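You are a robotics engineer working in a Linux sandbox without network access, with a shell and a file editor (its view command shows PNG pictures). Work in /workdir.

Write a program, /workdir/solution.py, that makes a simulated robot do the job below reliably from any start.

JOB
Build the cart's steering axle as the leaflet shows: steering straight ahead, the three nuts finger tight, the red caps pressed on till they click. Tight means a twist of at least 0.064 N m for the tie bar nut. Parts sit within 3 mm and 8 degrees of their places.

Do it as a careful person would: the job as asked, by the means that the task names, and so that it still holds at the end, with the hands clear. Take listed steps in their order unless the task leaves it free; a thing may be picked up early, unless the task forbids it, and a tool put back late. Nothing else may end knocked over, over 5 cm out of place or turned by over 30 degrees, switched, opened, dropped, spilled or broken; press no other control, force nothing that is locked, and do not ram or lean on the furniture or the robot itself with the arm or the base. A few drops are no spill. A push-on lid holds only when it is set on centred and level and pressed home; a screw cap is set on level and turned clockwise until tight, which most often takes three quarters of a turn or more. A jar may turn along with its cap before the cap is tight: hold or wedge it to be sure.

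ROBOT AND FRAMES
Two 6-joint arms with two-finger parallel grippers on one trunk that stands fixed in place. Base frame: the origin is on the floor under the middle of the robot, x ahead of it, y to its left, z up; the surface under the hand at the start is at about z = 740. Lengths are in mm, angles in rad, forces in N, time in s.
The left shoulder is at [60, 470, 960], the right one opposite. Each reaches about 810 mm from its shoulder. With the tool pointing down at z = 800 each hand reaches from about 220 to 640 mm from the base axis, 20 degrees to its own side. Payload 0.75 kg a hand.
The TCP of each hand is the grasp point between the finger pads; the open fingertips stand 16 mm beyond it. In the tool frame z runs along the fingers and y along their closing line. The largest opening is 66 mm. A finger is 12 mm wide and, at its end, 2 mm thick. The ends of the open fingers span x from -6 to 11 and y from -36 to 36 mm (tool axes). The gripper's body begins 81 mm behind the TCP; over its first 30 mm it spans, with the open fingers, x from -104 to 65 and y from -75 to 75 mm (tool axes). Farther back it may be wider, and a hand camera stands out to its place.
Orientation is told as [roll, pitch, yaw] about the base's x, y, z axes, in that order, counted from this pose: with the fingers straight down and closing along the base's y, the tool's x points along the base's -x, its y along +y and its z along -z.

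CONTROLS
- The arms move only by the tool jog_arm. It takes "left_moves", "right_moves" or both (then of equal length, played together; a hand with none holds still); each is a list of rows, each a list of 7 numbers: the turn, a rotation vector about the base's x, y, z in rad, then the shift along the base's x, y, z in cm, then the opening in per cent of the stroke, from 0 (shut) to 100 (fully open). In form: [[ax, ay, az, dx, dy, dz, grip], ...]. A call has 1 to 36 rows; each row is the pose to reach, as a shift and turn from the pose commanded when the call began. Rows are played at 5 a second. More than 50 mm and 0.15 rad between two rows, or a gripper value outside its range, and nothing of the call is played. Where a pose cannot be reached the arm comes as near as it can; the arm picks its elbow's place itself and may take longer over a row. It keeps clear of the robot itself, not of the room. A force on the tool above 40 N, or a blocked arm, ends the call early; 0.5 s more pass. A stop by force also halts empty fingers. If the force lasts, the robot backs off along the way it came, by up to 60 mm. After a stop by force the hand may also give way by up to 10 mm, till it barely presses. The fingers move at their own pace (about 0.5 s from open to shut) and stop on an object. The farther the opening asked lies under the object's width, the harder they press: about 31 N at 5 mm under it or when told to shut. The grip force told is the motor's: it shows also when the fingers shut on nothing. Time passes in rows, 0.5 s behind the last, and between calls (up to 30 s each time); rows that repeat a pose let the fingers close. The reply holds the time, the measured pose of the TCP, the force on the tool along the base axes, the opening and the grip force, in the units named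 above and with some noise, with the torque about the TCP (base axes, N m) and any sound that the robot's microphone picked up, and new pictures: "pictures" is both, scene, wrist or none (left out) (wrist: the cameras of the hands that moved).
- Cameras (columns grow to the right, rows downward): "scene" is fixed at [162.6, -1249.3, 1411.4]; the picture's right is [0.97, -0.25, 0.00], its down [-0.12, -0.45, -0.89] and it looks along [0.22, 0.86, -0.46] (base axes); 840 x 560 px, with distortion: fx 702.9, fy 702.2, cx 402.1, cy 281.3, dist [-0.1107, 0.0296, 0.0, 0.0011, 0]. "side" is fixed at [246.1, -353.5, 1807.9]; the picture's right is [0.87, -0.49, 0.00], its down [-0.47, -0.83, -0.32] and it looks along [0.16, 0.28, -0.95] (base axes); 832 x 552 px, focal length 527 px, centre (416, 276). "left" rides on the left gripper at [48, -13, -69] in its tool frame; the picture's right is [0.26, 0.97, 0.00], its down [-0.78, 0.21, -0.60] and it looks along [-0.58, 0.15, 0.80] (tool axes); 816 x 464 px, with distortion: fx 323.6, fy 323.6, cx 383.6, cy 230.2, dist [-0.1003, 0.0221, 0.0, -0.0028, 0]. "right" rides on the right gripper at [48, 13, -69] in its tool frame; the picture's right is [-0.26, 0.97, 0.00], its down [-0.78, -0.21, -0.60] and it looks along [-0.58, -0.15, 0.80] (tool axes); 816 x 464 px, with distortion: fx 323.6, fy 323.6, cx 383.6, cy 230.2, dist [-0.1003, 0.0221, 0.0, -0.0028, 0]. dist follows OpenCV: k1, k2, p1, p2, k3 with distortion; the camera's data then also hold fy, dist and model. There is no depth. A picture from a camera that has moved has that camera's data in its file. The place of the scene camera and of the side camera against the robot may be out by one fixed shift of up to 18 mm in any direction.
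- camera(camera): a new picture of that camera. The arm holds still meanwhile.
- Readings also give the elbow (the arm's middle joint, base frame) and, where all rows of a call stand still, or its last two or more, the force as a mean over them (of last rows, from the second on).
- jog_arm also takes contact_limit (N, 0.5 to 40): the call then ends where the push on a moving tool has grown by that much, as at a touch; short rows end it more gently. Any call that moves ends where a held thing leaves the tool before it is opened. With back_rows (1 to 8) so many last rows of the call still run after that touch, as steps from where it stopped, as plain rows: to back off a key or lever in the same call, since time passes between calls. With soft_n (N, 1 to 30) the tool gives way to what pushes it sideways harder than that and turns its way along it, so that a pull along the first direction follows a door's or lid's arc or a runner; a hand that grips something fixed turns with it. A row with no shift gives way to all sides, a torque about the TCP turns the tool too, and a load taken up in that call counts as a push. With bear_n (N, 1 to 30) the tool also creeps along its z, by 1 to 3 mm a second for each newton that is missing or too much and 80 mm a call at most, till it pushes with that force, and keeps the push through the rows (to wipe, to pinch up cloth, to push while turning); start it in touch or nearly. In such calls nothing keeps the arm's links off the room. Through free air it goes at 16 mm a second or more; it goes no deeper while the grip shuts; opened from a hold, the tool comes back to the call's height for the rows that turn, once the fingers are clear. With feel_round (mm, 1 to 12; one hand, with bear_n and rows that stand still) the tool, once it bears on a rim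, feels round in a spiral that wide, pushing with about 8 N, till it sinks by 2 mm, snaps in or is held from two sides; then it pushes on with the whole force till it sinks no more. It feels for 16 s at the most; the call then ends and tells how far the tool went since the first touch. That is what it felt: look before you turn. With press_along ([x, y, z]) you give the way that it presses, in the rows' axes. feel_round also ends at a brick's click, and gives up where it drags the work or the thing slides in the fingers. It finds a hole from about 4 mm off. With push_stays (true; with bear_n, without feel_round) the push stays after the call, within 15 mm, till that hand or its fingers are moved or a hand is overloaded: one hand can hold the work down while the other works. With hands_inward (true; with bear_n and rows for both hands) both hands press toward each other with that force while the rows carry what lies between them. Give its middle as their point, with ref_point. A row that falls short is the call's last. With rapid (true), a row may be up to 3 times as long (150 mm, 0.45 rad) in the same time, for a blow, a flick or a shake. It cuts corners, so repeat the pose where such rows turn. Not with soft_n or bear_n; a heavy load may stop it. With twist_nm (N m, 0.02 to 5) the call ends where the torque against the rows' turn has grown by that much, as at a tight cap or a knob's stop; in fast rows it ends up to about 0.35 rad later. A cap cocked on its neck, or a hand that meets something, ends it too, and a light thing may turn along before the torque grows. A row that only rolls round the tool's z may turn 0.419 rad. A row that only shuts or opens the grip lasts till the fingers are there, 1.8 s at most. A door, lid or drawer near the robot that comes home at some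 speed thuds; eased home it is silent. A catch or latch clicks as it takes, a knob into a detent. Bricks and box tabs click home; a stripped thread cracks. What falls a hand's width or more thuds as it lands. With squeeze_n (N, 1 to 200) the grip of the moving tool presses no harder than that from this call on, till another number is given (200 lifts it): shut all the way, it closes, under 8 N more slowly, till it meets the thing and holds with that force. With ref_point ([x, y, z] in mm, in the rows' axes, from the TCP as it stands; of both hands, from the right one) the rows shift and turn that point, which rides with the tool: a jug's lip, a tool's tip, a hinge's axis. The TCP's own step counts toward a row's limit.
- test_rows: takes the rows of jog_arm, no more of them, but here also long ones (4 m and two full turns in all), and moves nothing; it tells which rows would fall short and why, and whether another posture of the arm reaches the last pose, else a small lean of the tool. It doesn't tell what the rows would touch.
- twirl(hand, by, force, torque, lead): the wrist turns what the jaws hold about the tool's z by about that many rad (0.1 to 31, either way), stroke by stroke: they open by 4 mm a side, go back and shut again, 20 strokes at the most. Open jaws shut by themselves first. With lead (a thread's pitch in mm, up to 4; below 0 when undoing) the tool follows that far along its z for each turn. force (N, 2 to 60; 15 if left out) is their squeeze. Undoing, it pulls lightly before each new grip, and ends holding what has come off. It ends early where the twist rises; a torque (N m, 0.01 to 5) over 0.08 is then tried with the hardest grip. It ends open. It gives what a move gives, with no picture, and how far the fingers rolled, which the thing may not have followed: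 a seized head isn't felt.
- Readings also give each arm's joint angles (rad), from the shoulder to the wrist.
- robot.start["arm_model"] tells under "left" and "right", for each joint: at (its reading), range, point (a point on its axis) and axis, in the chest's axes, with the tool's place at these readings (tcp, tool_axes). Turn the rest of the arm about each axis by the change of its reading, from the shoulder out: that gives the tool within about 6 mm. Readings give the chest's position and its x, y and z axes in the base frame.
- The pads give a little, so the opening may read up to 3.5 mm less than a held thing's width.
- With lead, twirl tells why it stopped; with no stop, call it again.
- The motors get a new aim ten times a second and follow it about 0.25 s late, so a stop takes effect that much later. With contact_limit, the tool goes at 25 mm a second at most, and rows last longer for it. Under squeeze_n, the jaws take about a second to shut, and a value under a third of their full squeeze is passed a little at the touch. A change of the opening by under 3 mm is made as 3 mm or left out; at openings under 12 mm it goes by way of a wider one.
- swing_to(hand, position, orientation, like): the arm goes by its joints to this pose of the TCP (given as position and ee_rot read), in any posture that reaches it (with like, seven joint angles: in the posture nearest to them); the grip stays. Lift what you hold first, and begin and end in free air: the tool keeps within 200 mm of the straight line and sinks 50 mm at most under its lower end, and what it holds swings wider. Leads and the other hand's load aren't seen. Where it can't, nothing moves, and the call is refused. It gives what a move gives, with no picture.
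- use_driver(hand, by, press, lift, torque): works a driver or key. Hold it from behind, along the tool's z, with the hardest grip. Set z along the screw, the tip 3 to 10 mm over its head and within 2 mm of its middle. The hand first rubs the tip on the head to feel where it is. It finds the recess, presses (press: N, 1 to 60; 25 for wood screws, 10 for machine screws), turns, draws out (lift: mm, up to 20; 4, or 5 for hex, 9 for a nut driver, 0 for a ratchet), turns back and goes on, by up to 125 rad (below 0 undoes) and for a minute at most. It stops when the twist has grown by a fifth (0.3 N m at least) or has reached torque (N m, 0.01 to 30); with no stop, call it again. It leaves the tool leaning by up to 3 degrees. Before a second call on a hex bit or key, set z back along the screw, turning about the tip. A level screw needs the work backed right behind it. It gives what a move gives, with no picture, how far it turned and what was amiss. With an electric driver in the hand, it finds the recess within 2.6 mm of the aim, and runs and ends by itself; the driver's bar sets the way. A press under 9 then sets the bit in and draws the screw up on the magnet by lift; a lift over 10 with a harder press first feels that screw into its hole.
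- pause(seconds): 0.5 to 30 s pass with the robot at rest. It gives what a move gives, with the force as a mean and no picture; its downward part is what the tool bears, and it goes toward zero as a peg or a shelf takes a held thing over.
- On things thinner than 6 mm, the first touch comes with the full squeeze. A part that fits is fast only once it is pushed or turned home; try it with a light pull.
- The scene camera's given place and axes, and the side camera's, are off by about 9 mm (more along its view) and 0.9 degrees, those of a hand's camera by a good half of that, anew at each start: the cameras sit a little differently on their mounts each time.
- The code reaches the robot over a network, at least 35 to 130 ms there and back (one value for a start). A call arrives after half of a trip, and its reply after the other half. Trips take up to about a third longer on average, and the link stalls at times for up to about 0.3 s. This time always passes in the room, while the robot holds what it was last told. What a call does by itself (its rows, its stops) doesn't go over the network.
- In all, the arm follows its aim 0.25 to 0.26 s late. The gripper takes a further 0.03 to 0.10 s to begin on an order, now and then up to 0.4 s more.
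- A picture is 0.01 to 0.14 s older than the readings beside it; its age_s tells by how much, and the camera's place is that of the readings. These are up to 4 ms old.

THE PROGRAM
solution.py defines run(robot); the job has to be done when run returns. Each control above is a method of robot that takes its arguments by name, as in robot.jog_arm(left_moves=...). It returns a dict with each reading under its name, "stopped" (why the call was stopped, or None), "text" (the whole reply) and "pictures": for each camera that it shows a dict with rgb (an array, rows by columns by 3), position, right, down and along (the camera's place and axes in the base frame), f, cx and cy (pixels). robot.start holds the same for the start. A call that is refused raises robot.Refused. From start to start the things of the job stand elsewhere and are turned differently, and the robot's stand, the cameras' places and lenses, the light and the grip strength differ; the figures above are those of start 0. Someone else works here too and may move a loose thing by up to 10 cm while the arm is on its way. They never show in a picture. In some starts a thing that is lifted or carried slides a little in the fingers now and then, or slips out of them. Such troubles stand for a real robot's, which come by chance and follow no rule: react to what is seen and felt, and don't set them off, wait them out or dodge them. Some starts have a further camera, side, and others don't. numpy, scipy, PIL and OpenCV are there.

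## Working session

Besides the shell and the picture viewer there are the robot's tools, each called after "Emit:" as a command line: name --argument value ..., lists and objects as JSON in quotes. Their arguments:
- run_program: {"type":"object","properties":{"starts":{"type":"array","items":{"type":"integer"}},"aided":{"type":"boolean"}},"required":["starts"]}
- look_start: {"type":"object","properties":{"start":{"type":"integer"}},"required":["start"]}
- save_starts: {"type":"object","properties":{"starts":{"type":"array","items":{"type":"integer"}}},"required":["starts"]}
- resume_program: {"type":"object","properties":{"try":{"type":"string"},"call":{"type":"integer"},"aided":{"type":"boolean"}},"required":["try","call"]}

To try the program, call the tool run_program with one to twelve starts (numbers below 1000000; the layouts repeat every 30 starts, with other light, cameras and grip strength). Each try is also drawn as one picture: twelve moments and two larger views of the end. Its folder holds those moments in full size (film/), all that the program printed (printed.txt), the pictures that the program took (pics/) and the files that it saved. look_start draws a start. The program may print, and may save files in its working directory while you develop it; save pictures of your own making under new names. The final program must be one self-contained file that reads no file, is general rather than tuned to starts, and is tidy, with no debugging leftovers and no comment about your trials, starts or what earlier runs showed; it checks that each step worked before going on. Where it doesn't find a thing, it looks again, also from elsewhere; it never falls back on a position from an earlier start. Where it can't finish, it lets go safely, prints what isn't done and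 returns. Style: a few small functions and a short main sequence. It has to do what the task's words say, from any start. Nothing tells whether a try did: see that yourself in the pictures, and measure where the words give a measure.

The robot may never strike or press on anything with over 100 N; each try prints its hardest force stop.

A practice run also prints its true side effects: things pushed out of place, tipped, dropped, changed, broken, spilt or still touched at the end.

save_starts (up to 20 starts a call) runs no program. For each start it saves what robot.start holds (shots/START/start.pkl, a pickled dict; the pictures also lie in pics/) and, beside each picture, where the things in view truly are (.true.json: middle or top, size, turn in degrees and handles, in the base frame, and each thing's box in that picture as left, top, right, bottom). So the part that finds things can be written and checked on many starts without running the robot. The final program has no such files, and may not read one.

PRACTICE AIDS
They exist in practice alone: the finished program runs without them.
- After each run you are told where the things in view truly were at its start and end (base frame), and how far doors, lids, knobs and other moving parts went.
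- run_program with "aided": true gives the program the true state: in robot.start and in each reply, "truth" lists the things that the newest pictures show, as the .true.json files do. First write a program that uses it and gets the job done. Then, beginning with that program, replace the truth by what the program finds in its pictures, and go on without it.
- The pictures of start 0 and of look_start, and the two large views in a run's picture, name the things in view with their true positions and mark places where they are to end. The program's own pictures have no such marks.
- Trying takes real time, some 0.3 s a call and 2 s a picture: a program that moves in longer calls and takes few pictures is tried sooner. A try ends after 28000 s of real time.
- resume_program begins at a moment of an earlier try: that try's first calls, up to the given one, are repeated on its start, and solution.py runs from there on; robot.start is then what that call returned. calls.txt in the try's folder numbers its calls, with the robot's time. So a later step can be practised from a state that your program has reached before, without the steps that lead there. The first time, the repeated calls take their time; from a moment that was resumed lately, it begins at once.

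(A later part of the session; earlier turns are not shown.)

```bash
cd /workdir; cat src/f_*
```

```text
# ---------------------------------------------------------------- finding the parts

class Part:
    def __init__(self, kind, T):
        self.kind, self.pose, self.seat, self.fast = kind, T, None, False

    @property
    def middle(self):
        return carry(self.pose, self.kind.middle)

    @property
    def tilt(self):
        return angle_between(self.pose[:3, 2], Z)


def disc(radius):
    return cv2.getStructuringElement(cv2.MORPH_ELLIPSE, (2 * max(1, round(radius)) + 1,) * 2)


class Relief:
    """The height of a scene over a grid."""
    CELL, CORNER, SHAPE = 1.5, np.array([-260.0, -760.0]), (500, 1014)

    def __init__(self, scene, base=None):
        self.heights = np.full(self.SHAPE, TABLE_TOP, 'f4') if base is None else base.heights.copy()
        self.grown = {0: self.heights}
        for solids, T in scene:
            for solid in solids:
                cells = self.cells(carry(T, solid.corners))
                region = tuple(slice(low, high + 1) for low, high in zip(cells.min(1), cells.max(1)))
                ground = np.mgrid[region].reshape(2, -1).T * self.CELL + self.CORNER
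                eye = np.r_[ground.mean(0), 1e5]
                rays = unit(np.c_[ground, np.zeros(len(ground))] - eye)
                tops = eye[2] + rays[:, 2] * cast(eye, rays, [([solid], T)])[0]
                self.heights[region] = np.maximum(self.heights[region], tops.reshape(self.heights[region].shape))

    def cells(self, points):
        cells = ((points[..., :2] - self.CORNER) / self.CELL).round().astype(int)
        return np.moveaxis(cells.clip(0, np.array(self.SHAPE) - 1), -1, 0)

    def under(self, points, margin=0):
        """The greatest height within a margin of each point."""
        if margin not in self.grown:
            self.grown[margin] = cv2.dilate(self.heights, disc(margin / self.CELL))
        return self.grown[margin][tuple(self.cells(points))]

    def clearance(self, points, margin=0):
        return (points[..., 2] - self.under(points, margin)).min(-1)


JIG_RELIEF = Relief([(JIG[1:], np.eye(4))])


class Patch:
    """The piece of a picture round a place, as evidence for colours: 1 for, -1 against, 0 if explained or hidden."""
    SIZE = 101

    def __init__(self, view, middle, radius, scene):
        self.eye, self.distance, self.scale = view.eye, norm(middle - view.eye), (self.SIZE - 1) / 2 / radius
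        self.axes = righting(view.eye - middle)
        grid = (np.mgrid[:self.SIZE, :self.SIZE].reshape(2, -1).T - self.SIZE // 2) / self.scale
        points = middle + grid @ self.axes[:2]
        far, met = cast(view.eye, unit(points - view.eye), scene + view.fingers)
        self.far, self.met = (a.reshape(self.SIZE, -1) for a in (far, met))
        pixels = view.pixels(points).reshape(self.SIZE, -1, 2)
        self.inside = view.inside(pixels) & (norm(view.flat(points), axis=1) < 1.8).reshape(self.SIZE, -1)
        self.stretch = norm(points - view.eye, axis=1).reshape(self.SIZE, -1) / self.distance
        self.channels, self.images, self.wood = view.colours(pixels), {}, np.isin(self.met, list(WOOD_COLOURS))
        around = self.channels[:, self.wood & self.inside & (self.channels[0] > 50)]
        self.hue = np.median(around / around[0], 1) if around.shape[1] > 1000 else None

    def judged(self, colour):
        """The channels as a colour's test needs them: evened for glare and shade on the wood round about, which it may resemble."""
        if self.hue is None or colour not in WOOD_HUES:
            return self.channels
        channels = self.channels * (WOOD_HUES[colour] / self.hue).clip(0.8, 1.35)[:, None, None]
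        mirrored = (colour in ('white', 'rim')) & ndimage.binary_erosion(self.wood, iterations=3)
        return channels * np.where(mirrored, (90 / channels[0].clip(20)).clip(1), 1)

    def evidence(self, colour):
        if colour not in self.images:
            image = TESTS[colour](*self.judged(colour)).clip(-1, 1)
            alike = np.isin(self.met, [colour, 'paper', 'hand', 'mirror', ''] + LOOKALIKES.get(colour, []))
            image = np.where(cv2.dilate(alike.astype('u1'), disc(1.5 * self.scale)), image.clip(None, 0), image)
            closed = cv2.morphologyEx((image > 0).astype('u1'), cv2.MORPH_CLOSE, disc(self.scale * (6 if colour == 'brass' else 1)))
            image = np.where(ndimage.binary_fill_holes(closed), image.clip(0.7), image)
            self.images[colour] = cv2.GaussianBlur(image.astype('f4'), (0, 0), 0.8)
        return self.images[colour]

    def project(self, points):
        """The cells that points fall on, and whether they can be seen."""
        local = (points - self.eye) @ self.axes.T
        cells = (local[..., :2] * (self.distance * self.scale / (-local[..., 2:]).clip(1)) + self.SIZE / 2).astype(int)
        within = ((cells >= 0) & (cells < self.SIZE)).all(-1)
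        cells = tuple(np.moveaxis(cells.clip(0, self.SIZE - 1), -1, 0))
        return cells, within & self.inside[cells] & (self.far[cells] > self.stretch[cells] * -local[..., 2] - 8)

    def vote(self, colour, points, areas):
        """The evidence over the area that each set of surface patches covers, and that area."""
        cells, seen = self.project(points)
        covered = (areas @ self.axes[2]).clip(0)
        if colour in ('white', 'rim'):
            covered *= (unit(areas)[..., 2] * 2 + (0.7 if colour == 'white' else -0.3)).clip(0, 1)
        return (self.evidence(colour)[cells] * seen * covered).sum(-1), (covered * np.where(seen, 1, 0.3)).sum(-1)


def agreement(kind, poses, patches):
    """For each pose, the area over which the pictures agree with a part's colours less that where they do not, and its area."""
    total = np.zeros((2, len(poses)))
    for colour, points, areas in kind.marks:
        points, areas = carry(poses, points), areas @ np.swapaxes(poses[:, :3, :3], 1, 2)
        total += np.sum([patch.vote(colour, points, areas) for patch in patches], 0)
    return total


def posed(kind, middles, rotations):
    return pose(middles - rotations @ kind.middle, rotations)


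def rested(kind, poses, relief):
    return shifted(poses, -relief.clearance(carry(poses, kind.skin))[..., None] * Z)


def search(kind, guess, spread, tilts, patches, relief):
    """The pose near a guessed middle, at rest with about one of these tilts, that agrees best with the pictures."""
    random, count = np.random.default_rng(0), 500 if kind.turns > 1 else 2500
    first, last = random.uniform(-np.pi, np.pi, (2, count)) * (0.07 if kind is LEAFLET else 1)
    rotations = Rotation.from_euler('ZYZ', np.c_[first, random.choice(tilts, count), last]).as_matrix()
    poses = rested(kind, posed(kind, guess + random.normal(0, spread / 2, (count, 3)), rotations), relief)
    shift, angle, free = spread / 3, 0.35, Z if len(tilts) == 1 else 1
    for _ in range(9):
        overlap, area = agreement(kind, poses, patches)
        afloat = abs(relief.clearance(carry(poses, kind.skin)))
        best = poses[np.argsort(0.025 * afloat.clip(0, 8) * area.mean() - overlap)[:20]]
        shift, angle, children = shift * 0.7, angle * 0.72, best[(random.random(200) ** 2 * 20).astype(int)]
        middles = carry(children, [kind.middle])[:, 0] + random.normal(0, shift, (200, 3)) * (1, 1, 0.5)
        children = posed(kind, middles, turn(random.normal(0, angle, (200, 3)) * free) @ children[:, :3, :3])
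        floating = 0 if len(tilts) == 1 else 80
        poses = np.concatenate([best, children[:floating], rested(kind, children[floating:], relief)])
    return best[0]


def fit_edges(bodies, views, scene, spread, reaches):
    """Fits the values that place some bodies to their edges. Gives the values and the share of the edges that fits."""
    values = np.zeros(len(spread))
    for reach in reaches:
        placed = bodies(values)
        edges = [(view, rank, view.edges(*body, scene + placed, reach)) for view in views for rank, body in enumerate(placed)]

        def misses(values):
            placed = bodies(values)
            return np.concatenate([view.misses(found, placed[rank][1]) for view, rank, found in edges])
        values = solve(misses, values, 0, np.maximum(spread, 1e-4), max(reach / 3, 0.6), 5)[0]
    return values, np.exp(-misses(values) ** 2).sum() / max(sum(len(found[0]) for *_, found in edges), 12)


def refine(kind, T, views, scene, spread, reaches, frame=None):
    """Fits a part's pose, free by a spread of shifts and turns in a frame. Gives it and the share of its edges that fits."""
    frame = pose(carry(T, kind.middle)) if frame is None else frame
    own = inverse(frame) @ T
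    change, share = fit_edges(lambda six: [(kind.solids, frame @ nudge(six) @ own)], views, scene, spread, reaches)
    return frame @ nudge(change) @ own, share


def flipped(kind, T):
    return T @ pose(Z * kind.height, turn(X * np.pi))


def hollowness(T, views):
    """How much darker the middle of a cap's lower face looks than its rim, in the views that show that face."""
    values = []
    for view in views:
        if unit(T[:3, 3] - view.eye) @ T[:3, 2] > 0.25:
            rings = np.array([np.c_[circle(0, 0, radius), np.zeros(32)] for radius in (4.5, 8.6)])
            inner, outer = view.colours(view.pixels(carry(T, rings)))[0]
            values.append(1 - np.percentile(inner, 25) / max(np.median(outer), 1))
    return values


def right_way_round(kind, T, views):
    """Settles which end of a round part is which."""
    other = flipped(kind, T)
    if kind is CAP:
        votes = [value - 0.2 for value in hollowness(T, views)] + [0.2 - value for value in hollowness(other, views)]
        return T if sum(votes) >= 0 else other
    return other if kind.even and T[2, 2] < 0 else T


def squared(kind, T):
    """The same pose of a round part with its y axis level, or of the tie bar with its ends as they are fitted."""
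    if kind is TIE_BAR:
        return T @ pose(rotation=turn(Z * np.pi * (T[0, 0] < 0)))
    return T @ pose(rotation=turn(Z * np.arctan2(T[2, 1], T[2, 0] + 1e-6))) if kind.turns > 6 else T


def propped(kind, T, relief):
    """Whether there is something that a part at this pose could lean on."""
    points = carry(T, kind.skin)
    return relief.under(points, 3).max() - relief.under(points).min() > 2 and kind is not TIE_BAR


def locate(kind, guess, spread, views, scene, relief):
    """A part's pose near a guessed middle, how well it agrees with the pictures (up to 1) and how much of them it explains."""
    patches, found = [Patch(view, guess, kind.radius + 1.5 * spread, scene) for view in views], []
    for tilts in kind.rests + [kind.slants]:
        level = len(tilts) == 1
        T = search(kind, guess, spread, tilts, patches, relief)
        spreads = [3, 3, 0.4, 0, 0, 0.3] if level else [3, 3, 1.5] + [3 / kind.radius] * 3
        T, share = refine(kind, T, views, scene, spreads, (5, 3, 2) if kind.turns > 1 else (12, 6, 3, 2))
        overlap, area = agreement(kind, T[None], patches)[:, 0]
        if level or propped(kind, T, relief):
            found.append((T, overlap / max(area, 1), max(overlap, 0) * (share + 0.3) * (1.1 if level else 1)))
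        if found[0][1] < -0.3:
            break
    T, score, merit = max(found, key=lambda entry: entry[2])
    return squared(kind, right_way_round(kind, T, views)), score, merit


def sightings(colour, height, views, scene):
    """The places, most telling first, where the pictures show a colour that the scene does not explain."""
    heat = np.zeros(np.array(Relief.SHAPE) // 4 + 1)
    flat = np.mgrid[-1.5:1.6:0.008, -0.8:0.8:0.008].transpose(1, 2, 0)
    for view in views:
        pixels = view.distort(flat)
        shown = flat[(TESTS[colour](*view.colours(pixels)) > 0.3) & view.inside(pixels)]
        rays = view.rays(shown)
        far, keep = cast(view.eye, rays, scene + view.fingers)[0], True
        for aside in circle(0, 0, 0.01, 4):
            keep &= np.isin(cast(view.eye, view.rays(shown + aside), scene + view.fingers)[1], ['board', 'table']) & (far < 480)
        points = view.eye + rays[keep] * (far[keep] + height / rays[keep, 2])[:, None]
        own = np.zeros_like(heat)
        np.add.at(own, tuple(JIG_RELIEF.cells(points) // 4), (far[keep] * 0.008) ** 2)
        heat += np.sqrt(ndimage.gaussian_filter(own, 4 if colour == 'black' else 1.2))
    peaks = np.argwhere((heat == ndimage.maximum_filter(heat, 5)) & (heat > 1))
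    places = (peaks[np.argsort(-heat[tuple(peaks.T)])] * 4 + 1.5) * Relief.CELL + Relief.CORNER
    places = places[(places[:, 0] > -186) & (abs(places[:, 1] + 40) < 600)]
    return np.c_[places, JIG_RELIEF.under(places) + height]


def best_views(views, place, scene, count):
    """The nearest views that show a place, from different sides."""
    def shows(view):
        around = place + 10 * np.array([Z, X, -X, Y, -Y])
        far = cast(view.eye, unit(around + 6 * Z - view.eye), scene + view.fingers)[0]
        return view.inside(view.pixels(around), 5).all() and (far > norm(place - view.eye) - 30).sum() >= 4
    left, chosen = [view for view in views if shows(view)], []
    while left and len(chosen) < count:
        chosen.append(min(left, key=lambda view: norm(view.eye - place) + sum(
            300 * max(0, 0.5 - angle_between(view.eye - place, other.eye - place)) for other in chosen)))
        left.remove(chosen[-1])
    return chosen


class Bench:
    """The jig and the parts that have been found."""
    WANTED = [(TIE_BAR, 1), (YOKE, 1), (LEFT_KNUCKLE, 1), (RIGHT_KNUCKLE, 1), (DRAWBAR_PIN, 1), (CAP, 3), (SPACER, 3),
              (WASHER, 3), (COLLAR, 3), (NUT, 3)]

    def __init__(self, arms):
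        self.arms, self.views, self.beam, self.lost = arms, [], Part(BEAM, np.eye(4)), np.zeros(3)
        self.parts = [Part(LEAFLET, pose((205, -80, 0)))]

    def of(self, kind):
        return [part for part in self.parts if part.kind is kind]

    @property
    def tied(self):
        return any(bar.seat for bar in self.of(TIE_BAR))

    def loose(self, kind):
        return [part for part in self.of(kind) if not part.seat]

    def occupant(self, kind, seat):
        return next((part for part in self.of(kind) if part.seat and norm(part.pose[:3, 3] - seat.pose[:3, 3]) < 20), None)

    def nearest_arm(self, place):
        return min(self.arms, key=lambda arm: norm(place - arm.shoulder) + 25 * arm.parked)

    def strike_off(self, part):
        self.parts.remove(part)
        self.lost = part.middle * (1, 1, 0)

    def scene(self, without=None):
        carried = [without] + [arm.load for arm in self.arms]
        return [(JIG, np.eye(4))] + [(part.kind.solids, part.pose) for part in self.parts if part not in carried]

    def relief(self, without=None):
        return Relief(self.scene(without)[1:], JIG_RELIEF)

    def missing(self):
        return [kind for kind, count in self.WANTED if len(self.of(kind)) < count]

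    def swing(self, link, angle):
        """Notes a link's angle, and with that the places of what rides on it or is tied to it."""
        fitted = [part for part in self.parts if part.seat]
        for part in fitted:
            if part is link or (self.tied and link.kind in LINKS and part.kind in LINKS):
                play = 0 if part is link else 0.02
                part.pose = pose(part.pose[:3, 3], turn(Z * np.clip(yaw_of(part.pose), angle - play, angle + play)))
        for part in fitted:
            part.pose = pose(part.seat.pose[:3, 3], part.pose[:3, :3])

    def track(self, view, host, sweep=0.15):
        """Measures how a host has swung, if it is a link. Gives the shift by which this view sees the whole axle displaced."""
        if host.kind in LINKS:
            swings = np.arange(-round(sweep / 0.03), round(sweep / 0.03) + 1) * 0.03
            poses = host.pose @ pose(rotation=turn(Z * swings[:, None]))
            others = [(JIG, np.eye(4))] + [(part.kind.solids, part.pose) for part in self.parts if part is not host]
            overlap, area = agreement(host.kind, poses, [Patch(view, host.pose[:3, 3], 100, others)])
            self.swing(host, yaw_of(poses[(overlap + 0.12 * area.mean() * (swings == 0)).argmax()]))
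        angle = yaw_of(host.pose)

        def bodies(values):
            self.swing(host, angle + values[3])
            return [(part.kind.solids, shifted(part.pose, values[:3])) for part in [self.beam] + self.parts if part.seat or part is self.beam]
        scene = [(JIG[:1], np.eye(4))] + [(part.kind.solids, part.pose) for part in self.parts if not part.seat]
        values, share = fit_edges(bodies, [view], scene, [1, 1, 0.5, 0.05], (10, 5, 3, 2) if host.kind in LINKS else (5, 3, 2))
        self.swing(host, angle + values[3])
        say('track', host.kind.name, round(share, 2), values[:3], round(np.degrees(angle + values[3]), 1))  # dev
        event('track', host.kind, shifted(host.pose, values[:3]), [view], self.parts, self.parts.index(host) if host in self.parts else -1)  # dev
        return values[:3]

    def identify(self, kinds, place, spread, views):
        """Adds the part of one of these kinds that the views show at a place, if any."""
        scene, relief = self.scene(), self.relief()
        views = best_views(views, place, scene, 3)
        if len(views) > 1:
            found = [(*locate(kind, place, spread, views, scene, relief), kind) for kind in kinds]
            T, score, _, kind = max(found, key=lambda entry: entry[2])
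            if score > 0.3:
                self.parts.append(Part(kind, T))

    def take_stock(self, views, kinds):
        """Looks in these views for the parts that are missing."""
        for kind, places in ((TIE_BAR, [BAR_REST]), (WASHER, PEGS)):
            for place in places if kind in kinds and kind in self.missing() else []:
                self.identify([kind], place + kind.middle, 6, views)
        for kind in kinds:
            if kind in self.missing():
                height = 30 if kind is DRAWBAR_PIN else 5
                for place in sightings(kind.colour, height, views, self.scene())[:8]:
                    if kind in self.missing():
                        spread = 40 if kind.turns == 1 else 30 if kind is DRAWBAR_PIN else 12
                        self.identify([rival for rival in self.missing() if rival.colour == kind.colour], place, spread, views)

    def find_leaflet(self):
        guess, scene = LEAFLET.middle + (240, -30, 0), self.scene()[:1]
        views = [best_views(self.views, np.array([225.0, y, 10.0]), scene, 2) for y in (-300, -150, 0, 150, 250)]
        patches = [Patch(view, guess * (1, 1, 0) - 70 * X, 400, scene) for view in dict.fromkeys(sum(views, []))]
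        self.of(LEAFLET)[0].pose = search(LEAFLET, guess, 130, [0], patches, Relief([]))
```

```bash
cd /workdir; cat src/g_* src/h_*
```

```text
# ---------------------------------------------------------------- moving about and looking

RAISE = np.array([0, -1.0, 0, 0, 1.0, 0])
PARKING = pose((250, 0, -10), DOWN)


class Trouble(Exception):
    """A step did not go as it should, and may be tried again."""


class Stuck(Exception):
    """The job cannot be finished."""


def travel(bench, arm, goal, picture=False):
    """Takes the tool to a pose, over everything that stands between, once the other arm is out of the way."""
    for other in bench.arms:
        if other is not arm and not other.parked:
            park(bench, other)
    hop(bench, arm, goal, picture)


def hop(bench, arm, goal, picture=False):
    relief, points = bench.relief(arm.load), arm.hand_points()
    way = np.linspace(arm.q, arm.joints(goal), 30)
    for lift in np.arange(0, 0.5, 0.02):
        if relief.clearance(carry(arm.tool(way + lift * RAISE), points), 9).min() > 16:
            break
    if not arm.follow([way[0] + lift * RAISE, way[-1] + lift * RAISE, way[-1]] if lift else [way[-1]], picture=picture):
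        raise Trouble(f'the {arm.hand} arm was stopped on its way')


def park(bench, arm):
    hop(bench, arm, shifted(PARKING, arm.shoulder))
    arm.parked = True


def look_at(bench, arm, place, distance, earlier=(), floor=45):
    """A picture of a place, with the hand turned otherwise than at the earlier tool poses."""
    bearing = np.arctan2(*(place - arm.shoulder)[1::-1])
    angles = np.mgrid[bearing:bearing + 1, -0.6:0.31:0.15, -1.6:1.61:0.2].reshape(3, -1).T
    rotations = np.tile(Rotation.from_euler('ZYZ', angles).as_matrix() @ DOWN, (4, 1, 1))
    sights, further = rotations @ unit(np.array([-0.25, 0.1 * arm.side, 0.96])), np.repeat([1, 1.15, 1.35, 1.7], len(angles))
    tools = pose(place - sights * (distance * further)[:, None] - rotations @ arm.mount[:3, 3], rotations)
    cost = 4 * further - 2 * -sights[:, 2] + 0.1 * norm(arm.joints(tools) - arm.q, axis=1)
    for tool in earlier:
        apart = Rotation.from_matrix(rotations @ tool[:3, :3].T).magnitude()
        cost += np.exp(-apart / 0.5) + np.exp(-angle_between(sights, place - carry(tool, arm.mount[:3, 3])) / 0.3)
    clear = bench.relief(arm.load).clearance(carry(tools, arm.hand_points()), 18) > floor
    cost[~(clear & arm.reaches(tools))] = np.inf
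    if np.isinf(cost.min()):
        raise Trouble(f'the {arm.hand} hand cannot look at {place.round()}')
    travel(bench, arm, tools[cost.argmin()], picture=True)
    return arm.look()


def find_jig(bench, arm):
    """Places the arm roughly against the jig. Gives a view of the beam and what was known of the arm's errors before."""
    views, found = [], []
    for x, y in ((0, 0), (0, 40), (-60, 0), (60, 0), (0, -80), (0, 100)):
        views.append(look_at(bench, arm, np.array([x, y * arm.side, 0.0]), 320, [view.tool for view in views], 70))
        found.append((*find_beam(views[-1]), views[-1]))
        score, beam_pose, view = max(found, key=lambda entry: entry[0])
        if score > 0.6 or (score > 0.45 and len(views) > 2):
            prior = arm.errors - np.r_[beam_pose[:3, 3], np.zeros(15)]
            arm.errors[:3] = carry(inverse(beam_pose), arm.shoulder)
            arm.errors[3] -= yaw_of(beam_pose)
            return view, prior
    raise Stuck(f'the {arm.hand} camera does not find the beam')


def calibrate(bench, arm):
    """Learns the arm's errors from views of the jig, which then go on over this arm's half of the table."""
    view, prior = find_jig(bench, arm)
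    views = [view]
    fit_errors(arm, views, prior, (20, 12, 7, 4))
    for x, y, distance in SURVEY:
        place = np.array([x, y * arm.side, 0.0])
        views.append(look_at(bench, arm, place, distance, [view.tool for view in views if view.aims_near(place)]))
        fit_errors(arm, views, prior, (20, 12, 7, 4) if len(views) < 5 else (10, 5))
    if np.median(fit_errors(arm, views, prior, (3, 2.5))) < 0.4:
        raise Stuck(f"the {arm.hand} camera's pictures do not fit the jig")
    bench.views += views


SURVEY = [(0, 60, 280), (0, 100, 240), (40, 40, 260), (0, 130, 180), (0, 85, 180), (130, 150, 260), (-90, 160, 240), (-90, 180, 240),
          (140, 260, 260), (150, 400, 280), (120, 420, 280), (-60, 400, 260), (-60, 380, 260)]

# ---------------------------------------------------------------- planning grasps

PAD = np.array([3.4, 0, 13.0])
LEANS = np.arange(-24, 24) * np.pi / 24
YAWS = turn(Z * np.arange(8)[:, None] * np.pi / 4)
HOVER, ROOM, PLAY = 40.0, 12.0, 7.0
SPOTS = [np.array([x, y, 0.0]) for x in (-100, -72, 75, 105) for y in range(-360, 361, 40)]


class Seat:
    """Where a part belongs on another, how far over that place it has to start, and how far over it it is let go."""

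    def __init__(self, host, place, rise, drop=0):
        self.host, self.place, self.rise, self.drop = host, place, rise, drop

    @property
    def pose(self):
        return pose(carry(self.host.pose, self.place))


class Plan:
    """One carry: the hand, its poses at the grasp and at the release, the part's width and its pose at the release."""

    def __init__(self, cost, arm, tool, release=None, width=0, goal=None, final=False):
        self.cost, self.arm, self.tool, self.release = cost, arm, tool, release
        self.width, self.goal, self.final = width, goal, final


@functools.cache
def grasps(kind):
    """Tool poses in the part's frame for each grip and lean, with their widths and costs.

    A grip at no height is taken with the fingertips' lowest corners on the ground.
    """
    points, closings, widths, costs = (np.array(column, float) for column in zip(*kind.grips))
    ahead = unit(np.cross(closings, -Z))
    rotations = np.stack([ahead, closings, np.cross(ahead, closings)], -1)[:, None] @ turn(Y * LEANS[:, None])
    low = 3 * (LEANS / 0.25).clip(-1, 1)
    corners = np.c_[PAD[0] - low, 0 * low, FINGERTIPS[0, 2] + (5 - abs(low)) * np.tan(abs(LEANS).clip(0, 1))]
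    pads = np.where(points[:, None, 2:] > 0, PAD, corners)
    return pose(points[:, None] - (rotations @ pads[..., None])[..., 0], rotations), widths, costs[:, None] + np.minimum(2 * LEANS ** 2, 1)


def access(arm, kind, T, relief, rise, room):
    """For each grasp on a part at this pose, its cost and the tool's pose, at the best of the part's turns."""
    own, widths, _ = grasps(kind)
    spins = pose(rotation=turn(Z * np.arange(kind.turns)[:, None] * 2 * np.pi / kind.turns))
    tools = (T @ spins)[:, None, None] @ own
    costs = np.full(tools.shape[:3], np.inf)
    for grip, width in enumerate(widths):
        able = (tools[:, grip, :, 2, 2] < -0.55) & (abs(tools[:, grip, :, 2, 1]) < 0.45)
        if able.any():
            able[able] = arm.reaches(tools[:, grip][able]) & arm.reaches(shifted(tools[:, grip][able], Z * rise))
        if able.any():
            costs[:, grip][able] = hand_cost(arm, tools[:, grip][able], width + room, relief)
    best = costs.argmin(0)
    return costs.min(0), np.take_along_axis(tools, best[None, ..., None, None], 0)[0]


def hand_cost(arm, tools, width, relief):
    """How awkward these poses are for an open hand: leaning, stretched out, twisted, close to things or with a flat view."""
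    points, q = carry(tools, hand_points(width)), arm.joints(tools)
    body = points[:, :len(BODY_SKIN)]
    cost = 6 * (1 + tools[:, 2, 2]) + 6 * tools[:, 2, 1] ** 2 + 0.1 * q[:, 5] ** 2 + 0.3 * q[:, 3] ** 2 + 3 * (0.85 - q[:, 2]).clip(0)
    cost += 0.5 * (unit(PAD - arm.mount[:3, 3]) @ tools[:, 2, :3].T).clip(None, -0.2) ** -2 - 0.5
    cost += 1.0 * (relief.clearance(points, 4.5) < -1) + 1.0 * (relief.clearance(body, 9) < 10)
    return np.where((relief.clearance(points, 1.5) > -1) & (relief.clearance(body, 4.5) > 2), cost, np.inf)


def pair(arm, part, pick, put, slips=(0,), final=False):
    """The best plan with one grasp for both ends, or with leans that differ by a few steps for a tilted release."""
    _, widths, costs = grasps(part.kind)
    totals = np.array([pick[0] + costs + np.roll(put[0], -slip, 1) + 0.4 * slip ** 2 for slip in slips])
    slip, grip, lean = np.unravel_index(totals.argmin(), totals.shape)
    tool, release = pick[1][grip, lean], put[1][grip, (lean + slips[slip]) % len(LEANS)]
    return Plan(totals.min(), arm, tool, release, widths[grip], release @ inverse(tool) @ part.pose, final)


def free_places(bench, part, toward, rotations):
    """The part's poses at free places on the board, those on its way toward a place first."""
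    kind, relief = part.kind, bench.relief(part)
    spots = sorted(SPOTS, key=lambda spot: norm(spot - toward) + 0.6 * norm(spot - part.middle))
    poses = rested(kind, np.concatenate([posed(kind, spot, rotations) for spot in spots]), relief)
    points = carry(poses, kind.skin)
    return poses[(abs(relief.under(points, 18)) < 0.5).all(1) & (abs(relief.under(points)) < 0.5).all(1)]


def plan_carry(bench, part, seat, arms=None):
    """The best way to take a part to its seat, or else to a place on the board from which that is easier."""
    kind, around, relief = part.kind, bench.relief(), bench.relief(part)
    picks = {arm: access(arm, kind, part.pose, around, HOVER, ROOM) for arm in arms or bench.arms}
    puts = {arm: access(arm, kind, shifted(seat.pose, Z * seat.drop), relief, seat.rise + 10, PLAY) for arm in bench.arms}
    for costs, _ in puts.values():
        costs += 300 * LEANS ** 2 * (kind is NUT)
    best = min((pair(arm, part, picks[arm], puts[arm], final=True) for arm in picks), key=lambda plan: plan.cost)
    if best.cost < 3.5 or kind is TIE_BAR:
        return best
    slips, good = range(-3, 4) if kind.turns > 1 else (0,), 0
    rotations = YAWS @ turn(Y * np.pi / 2) if part.tilt > 2.1 else YAWS[:1] if kind.turns > 6 else YAWS
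    for stage in free_places(bench, part, seat.pose[:3, 3], rotations)[:160]:
        there = {arm: access(arm, kind, stage, relief, HOVER, ROOM) for arm in bench.arms}
        over = {arm: access(arm, kind, shifted(stage, Z * seat.drop), relief, HOVER, ROOM) if seat.drop else there[arm] for arm in picks}
        plan = min((pair(arm, part, picks[arm], over[arm], slips) for arm in picks), key=lambda plan: plan.cost)
        onward = min(pair(arm, part, there[arm], puts[arm]).cost for arm in bench.arms)
        plan.cost += 2 + (onward if stage[2, 2] > 0.5 else min(onward, 20))
        best, good = min(best, plan, key=lambda plan: plan.cost), good + np.isfinite(plan.cost)
        if good > 12:
            break
    return best


def plan_haul(bench, part, goal):
    """The best way to hold a part by its handle, from where it is to a goal."""
    handle, ends = Part(part.kind.handle, part.pose), ((part.pose, bench.relief()), (goal, bench.relief(part)))
    return min((pair(arm, handle, *[access(arm, handle.kind, T, relief, HOVER, ROOM) for T, relief in ends])
                for arm in bench.arms), key=lambda plan: plan.cost)


def plan_touch(bench, place):
    """The best way to reach a place high on the axle: with the hand upright, and the arm bent enough to move finely."""
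    plans, leans = [], np.arange(0, 0.7, 0.02)
    for arm in bench.arms:
        rotations = turn(Z * np.arctan2(*(place - arm.shoulder)[1::-1])) @ turn(-Y * leans[:, None]) @ DOWN
        tools = pose(place - rotations @ PAD, rotations)
        costs = leans + 0.5 * (0.9 - arm.joints(tools)[:, 2]).clip(0) + 10 * ~arm.reaches(shifted(tools, Z * 30))
        plans.append(Plan(costs.min(), arm, tools[costs.argmin()]))
    return min(plans, key=lambda plan: plan.cost)


def handy_angle(bench, link):
    """The angle of a link at which a hand works well at its stud, with a liking for the angle that it has."""
    def cost(angle):
        place = link.pose[:3, 3] + turn(Z * angle) @ (LEVER, 0, 20)
        return plan_touch(bench, place).cost + 0.05 * (angle != now) + 0.03 * abs(angle) + 0.01 * abs(angle - now)
    now = yaw_of(link.pose)
    return min([now, *np.linspace(-1.1, 1.1, 11)], key=cost)
```

```bash
cd /workdir; cat src/i_*
```

```text
# ---------------------------------------------------------------- picking up and putting down

def examine(bench, part, views):
    """Takes a part's pose from fresh views, or strikes it off the bench if they do not show it."""
    T, score, _ = locate(part.kind, part.middle, 6 + part.kind.radius / 6, views, bench.scene(part), bench.relief(part))
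    say('examine', part.kind.name, round(score, 2), carry(T, part.kind.middle), 'moved', carry(T, part.kind.middle) - part.middle, 'tilt', round(np.degrees(angle_between(T[:3, 2], Z))))  # dev
    event('examine', part.kind, T, views, bench.parts, bench.parts.index(part))  # dev
    if score < 0.35:
        bench.strike_off(part)
        raise Trouble(f'the {part.kind.name} is not where it was seen')
    part.pose = T


def feasible(plan, part):
    if np.isinf(plan.cost):
        raise Trouble(f'no hand can take the {part.kind.name}')
    return plan


def approach(bench, part, seat):
    """Looks at a part from two sides, ending over it. Gives the plan to carry it."""
    plan = feasible(plan_carry(bench, part, seat), part)
    arm, hover = plan.arm, shifted(plan.tool, Z * HOVER)
    views = [look_at(bench, arm, part.middle, 125 + 0.6 * part.kind.radius, [hover] * 2, 12)]
    arm.width = min(STROKE, plan.width + 30)
    travel(bench, arm, hover, picture=True)
    examine(bench, part, views + [arm.look()])
    plan = feasible(plan_carry(bench, part, seat, [arm]), part)
    say('plan', arm.hand, round(plan.cost, 1), plan.final, plan.goal[:3, 3], 'tilt', round(np.degrees(angle_between(plan.tool[:3, 2], -Z))))  # dev
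    return plan


def take_hold(bench, part, plan):
    """Comes down on a part and shuts the fingers, which centre it between them."""
    arm, hover = plan.arm, shifted(plan.tool, Z * HOVER)
    arm.width = plan.width + ROOM
    if norm(gap(arm.tool(), hover) * (1, 1, 1, 60, 60, 60)) > 15:
        travel(bench, arm, hover)
    arm.slide(shifted(plan.tool, Z * 18))
    arm.slide(shifted(plan.tool, Z * 8))
    arm.slide(plan.tool, touch=True)
    say('at grasp', gap(plan.tool, arm.tool()) * [1, 1, 1, 57, 57, 57])  # dev
    arm.trim(plan.tool, tolerance=1.8, tries=2)
    if bench.relief(part).clearance(carry(plan.tool, hand_points(arm.width))) < 0.5:
        arm.slide(shifted(plan.tool, -3 * Z), touch=True)
    arm.grip(0)
    say('gripped', gap(plan.tool, arm.tool()) * [1, 1, 1, 57, 57, 57], arm.opening, 'of', plan.width)  # dev
    arm.load, arm.held = part, inverse(arm.tool()) @ part.pose
    arm.held[1, 3] = (inverse(plan.tool) @ part.pose)[1, 3]


def pick_up(bench, part, plan):
    take_hold(bench, part, plan)
    if not plan.arm.holds(plan.width):
        let_go(plan.arm, max(plan.width, plan.arm.opening), HOVER)
        raise Trouble(f'the fingers have missed the {part.kind.name}')
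    plan.arm.slide(shifted(plan.tool, Z * HOVER), picture=True)
    check_hold(bench, plan.arm, plan.width)


def check_hold(bench, arm, width):
    """Makes sure that the part is in the hand, and measures how it lies there."""
    view, kind = arm.look(), arm.load.kind
    if not arm.holds(width):
        raise Trouble(f'the {kind.name} is not between the fingers')
    spread = [2, 0.3, 0.8, 0.01, 0.03, 0.02] if kind.turns > 1 else [2, 0.3, 1.5, 0.02, 0.06, 0.06]
    T, share = refine(kind, arm.carried, [view], bench.scene(), spread, (14, 8, 4, 2.5), arm.tool() @ pose(PAD))
    event('held', kind, T, [view], bench.parts, bench.parts.index(arm.load))  # dev
    held = inverse(arm.tool()) @ T
    say('in hand', round(share, 2), arm.opening, carry(held @ inverse(arm.held), PAD) - PAD, np.degrees(turn_of(held @ inverse(arm.held))))  # dev
    arm.held, arm.load.pose = held, T


def let_go(arm, width, rise):
    """Takes the load off the arm's springs, opens the fingers and lifts the hand for a picture."""
    arm.slack = np.zeros(6)
    arm.follow([arm.q], touch=True)
    if arm.load is not None:
        arm.load.pose, arm.load = arm.carried, None
    arm.grip(width + PLAY)
    arm.rise(rise, picture=True)


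def lower(arm, goal, **options):
    """Moves the held part straight to a pose. Gives how far from it the part stays."""
    arm.slide(goal @ inverse(arm.held), **options)
    return arm.carried[:3, 3] - goal[:3, 3]


def set_down(bench, arm, goal, width):
    part, goal = arm.load, rested(arm.load.kind, goal, bench.relief())
    travel(bench, arm, shifted(goal, Z * 25) @ inverse(arm.held))
    lower(arm, shifted(goal, Z * 6))
    lower(arm, shifted(goal, -Z), touch=True)
    say('set down', gap(goal, arm.carried) * [1, 1, 1, 57, 57, 57])  # dev
    let_go(arm, width, HOVER)
    examine(bench, part, [arm.look()])


def seek(bench, kind):
    """Looks for a missing part, first round where the last one went missing and then over the whole table."""
    near = bench.nearest_arm(bench.lost)
    sweep = [(arm, np.array([x, y * arm.side, 0.0]), 0.8 * distance) for arm in sorted(bench.arms, key=lambda arm: arm is not near)
             for x, y, distance in SURVEY[::-1]]
    views = []
    for arm, place, distance in [(near, bench.lost, distance) for distance in (220, 220, 260, 150)] + sweep:
        with contextlib.suppress(Trouble):
            views.append(look_at(bench, arm, place, distance, [view.tool for view in views if view.aims_near(place)], 25))
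        if len(views) % 2 == 0:
            bench.take_stock(views[-6:], [kind])
        if kind not in bench.missing():
            return
    if not bench.loose(kind):
        raise Stuck(f'no {kind.name} is to be found')


def recover(bench, seat=None):
    """After trouble: lays down what a hand still holds, and strikes off what it has lost, unless that is in its seat."""
    for arm in bench.arms:
        part = arm.load
        if part is not None:
            part.pose = arm.carried
            arm.rise(max(10, PIN_TOP + 15 - part.pose[2, 3]), picture=True)
            if arm.opening > 8:
                lay_aside(bench, arm)
                continue
            arm.load = None
            if seat and norm((part.pose - seat.pose)[:2, 3]) < 12:
                check_seat(bench, arm, part, seat)
            else:
                bench.strike_off(part)


def lay_aside(bench, arm):
    part = arm.load
    poses = pose([BAR_REST]) if part.kind is TIE_BAR else free_places(bench, part, part.middle, YAWS @ part.pose[:3, :3])[:200]
    tools = shifted(poses, Z * 8) @ inverse(arm.held)
    costs = hand_cost(arm, tools, arm.opening + PLAY, bench.relief()).clip(0, 100)
    costs += 1000 * ~(arm.reaches(shifted(tools, -8 * Z)) & arm.reaches(shifted(tools, Z * HOVER)))
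    set_down(bench, arm, poses[costs.argmin()], arm.opening)


# ---------------------------------------------------------------- fitting parts

def likeliest(tried):
    """The offset from the sighted place at which a pin most likely is, given those at which it was not."""
    offsets = np.mgrid[-4:4.1:0.25, -4:4.1:0.25, 0:1].reshape(3, -1).T
    odds = np.exp(-(norm(offsets, axis=1) / 2.6) ** 2)
    for offset in tried:
        odds *= 1 - 0.7 * np.exp(-(norm((offsets - offset)[:, :2], axis=1) / 1.8) ** 2)
    return offsets[odds.argmax()]


def line_up(bench, plan, seat, aside):
    """Looks at the held part and its host, and holds it just over its pin. Gives its pose in the seat as the camera sees that."""
    arm = plan.arm
    lower(arm, pose(seat.pose[:3, 3] + aside + Z * (seat.rise + 8), plan.goal[:3, :3]), picture=True)
    check_hold(bench, arm, plan.width)
    shift = bench.track(arm.look(), seat.host)
    goal = pose(seat.pose[:3, 3] + shift, plan.goal[:3, :3])
    lower(arm, shifted(goal, aside + Z * (seat.rise + 3.5)))
    arm.trim(shifted(goal, aside + Z * (seat.rise + 3)), arm.held, 0.8)
    say('lined up', aside[:2], gap(goal, arm.carried) * [1, 1, 1, 57, 57, 57])  # dev
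    return goal


def offers(bench, plan, seat, depth):
    """Lowers the held part on its pin again and again, round about the sighted place. Yields its pose in the seat and its miss."""
    arm, tried = plan.arm, []
    travel(bench, arm, shifted(plan.goal, Z * (seat.rise + 20)) @ inverse(arm.held))
    for _ in range(12):
        aside = likeliest(tried)
        goal = line_up(bench, plan, seat, aside)
        miss = lower(arm, shifted(goal, aside + Z * (seat.rise - depth)), touch=True)
        say('threading', gap(goal, arm.carried) * [1, 1, 1, 57, 57, 57], 'rise', seat.rise, arm.reply[arm.hand + '_force'])  # dev
        yield goal, miss
        tried.append(aside + miss)
        arm.rise(14)
    raise Trouble(f'the {arm.load.kind.name} does not go on its pin')


def slide_down(arm, goal):
    """Takes a part that is started on its pin down to its seat, pushing harder and rocking it where it binds."""
    stalls = 0
    while stalls < 6:
        start = arm.carried[2, 3] - goal[2, 3]
        if start < 2.5:
            return
        over, rock = max(start - 16, -2.5 - 2 * min(stalls, 3)), turn(Z * 1.9 * stalls) @ X * 0.025 * (stalls > 1)
        left = over + lower(arm, pose(goal[:3, 3] + Z * over, turn(rock) @ goal[:3, :3]), touch=True)[2]
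        say('down', stalls, gap(goal, arm.carried) * [1, 1, 1, 57, 57, 57], arm.reply[arm.hand + '_force'])  # dev
        stalls += left > start - 4
    raise Trouble(f'the {arm.load.kind.name} sticks on its pin')


def seat_score(bench, part, view):
    """How well a picture agrees with a part lying in its seat."""
    shift, scene = bench.track(view, part if part.kind in LINKS else part.seat.host), bench.scene(part)
    T, share = refine(part.kind, shifted(part.pose, shift), [view], scene, [0.5, 0.5, 4, 0.01, 0.01, 0.01], (12, 6, 3, 2), part.seat.pose)
    overlap, area = agreement(part.kind, T[None], [Patch(view, part.middle, part.kind.radius + 15, scene)])[:, 0]
    say('seat', part.kind.name, round(overlap / max(area, 1), 2), round(share, 2), T[:3, 3] - shift - part.seat.pose[:3, 3])  # dev
    event('seat', part.kind, T, [view], bench.parts, bench.parts.index(part))  # dev
    return overlap / max(area, 1)


def check_seat(bench, arm, part, seat):
    """Makes sure, from several sides if need be, that a part that has left the hand lies in its seat. A nut is felt for later."""
    part.pose, part.seat = pose(seat.pose[:3, 3], righting(part.pose[:3, 2]) @ part.pose[:3, :3]), seat
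    views = [arm.look()]
    if part.kind is NUT:
        bench.track(views[0], seat.host, 0.3)
        return
    scores = [seat_score(bench, part, views[-1])]
    for distance in (190, 150, 230):
        if max(scores) < 0.1:
            views.append(look_at(bench, arm, part.middle, distance + 0.5 * part.kind.radius, [view.tool for view in views], 20))
            scores.append(seat_score(bench, part, views[-1]))
    if max(scores) < -0.2:
        bench.strike_off(part)
        raise Trouble(f'the {part.kind.name} is not in its seat')


def slide_on(bench, plan, seat):
    """Slides the held part down its pin or stud."""
    arm, part = plan.arm, plan.arm.load
    goal = next(goal for goal, miss in offers(bench, plan, seat, 8) if miss[2] < 3.8 and norm(miss[:2]) < 4)
    slide_down(arm, shifted(goal, Z * seat.drop))
    let_go(arm, plan.width, max(seat.rise + 10, HOVER))
    check_seat(bench, arm, part, seat)


def draw_near(bench, bar, seat):
    """Draws the tie bar along its rests, if that makes for a much better grip."""
    def cost(T):
        lying, bar.pose = bar.pose, T
        carrying, bar.pose = plan_carry(bench, bar, seat).cost, lying
        return carrying + (0 if T is lying else 2 + plan_haul(bench, bar, T).cost / 4)
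    goal = min([bar.pose] + [pose(np.add(BAR_REST, (-10, 40 * arm.side, 0))) for arm in bench.arms], key=cost)
    if goal is not bar.pose:
        arm = plan_haul(bench, bar, goal).arm
        examine(bench, bar, [look_at(bench, arm, carry(bar.pose, Y * 70 * arm.side), 230)])
        plan = feasible(plan_haul(bench, bar, goal), bar)
        take_hold(bench, bar, plan)
        plan.arm.slide(plan.release)
        plan.arm.trim(plan.release, tolerance=12)
        let_go(plan.arm, plan.width + 5, HOVER)
        bar.pose = goal


def fit(bench, kind, seat, method=slide_on):
    """Fetches a part of this kind, by way of the board if need be, and fits it. Gives the part in the seat."""
    recover(bench, seat)
    for _ in range(4):
        if bench.occupant(kind, seat):
            return bench.occupant(kind, seat)
        mark(bench, kind.name)  # dev
        if kind in bench.missing():
            seek(bench, kind)
        part = min(bench.loose(kind), key=lambda part: plan_carry(bench, part, seat).cost)
        if kind is TIE_BAR:
            draw_near(bench, part, seat)
        plan = approach(bench, part, seat)
        pick_up(bench, part, plan)
        if plan.final:
            plan.goal = shifted(plan.goal, -Z * seat.drop)
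            method(bench, plan, seat)
        else:
            set_down(bench, plan.arm, plan.release @ plan.arm.held, plan.width)
    raise Trouble(f'the {kind.name} has not come to its seat')
```

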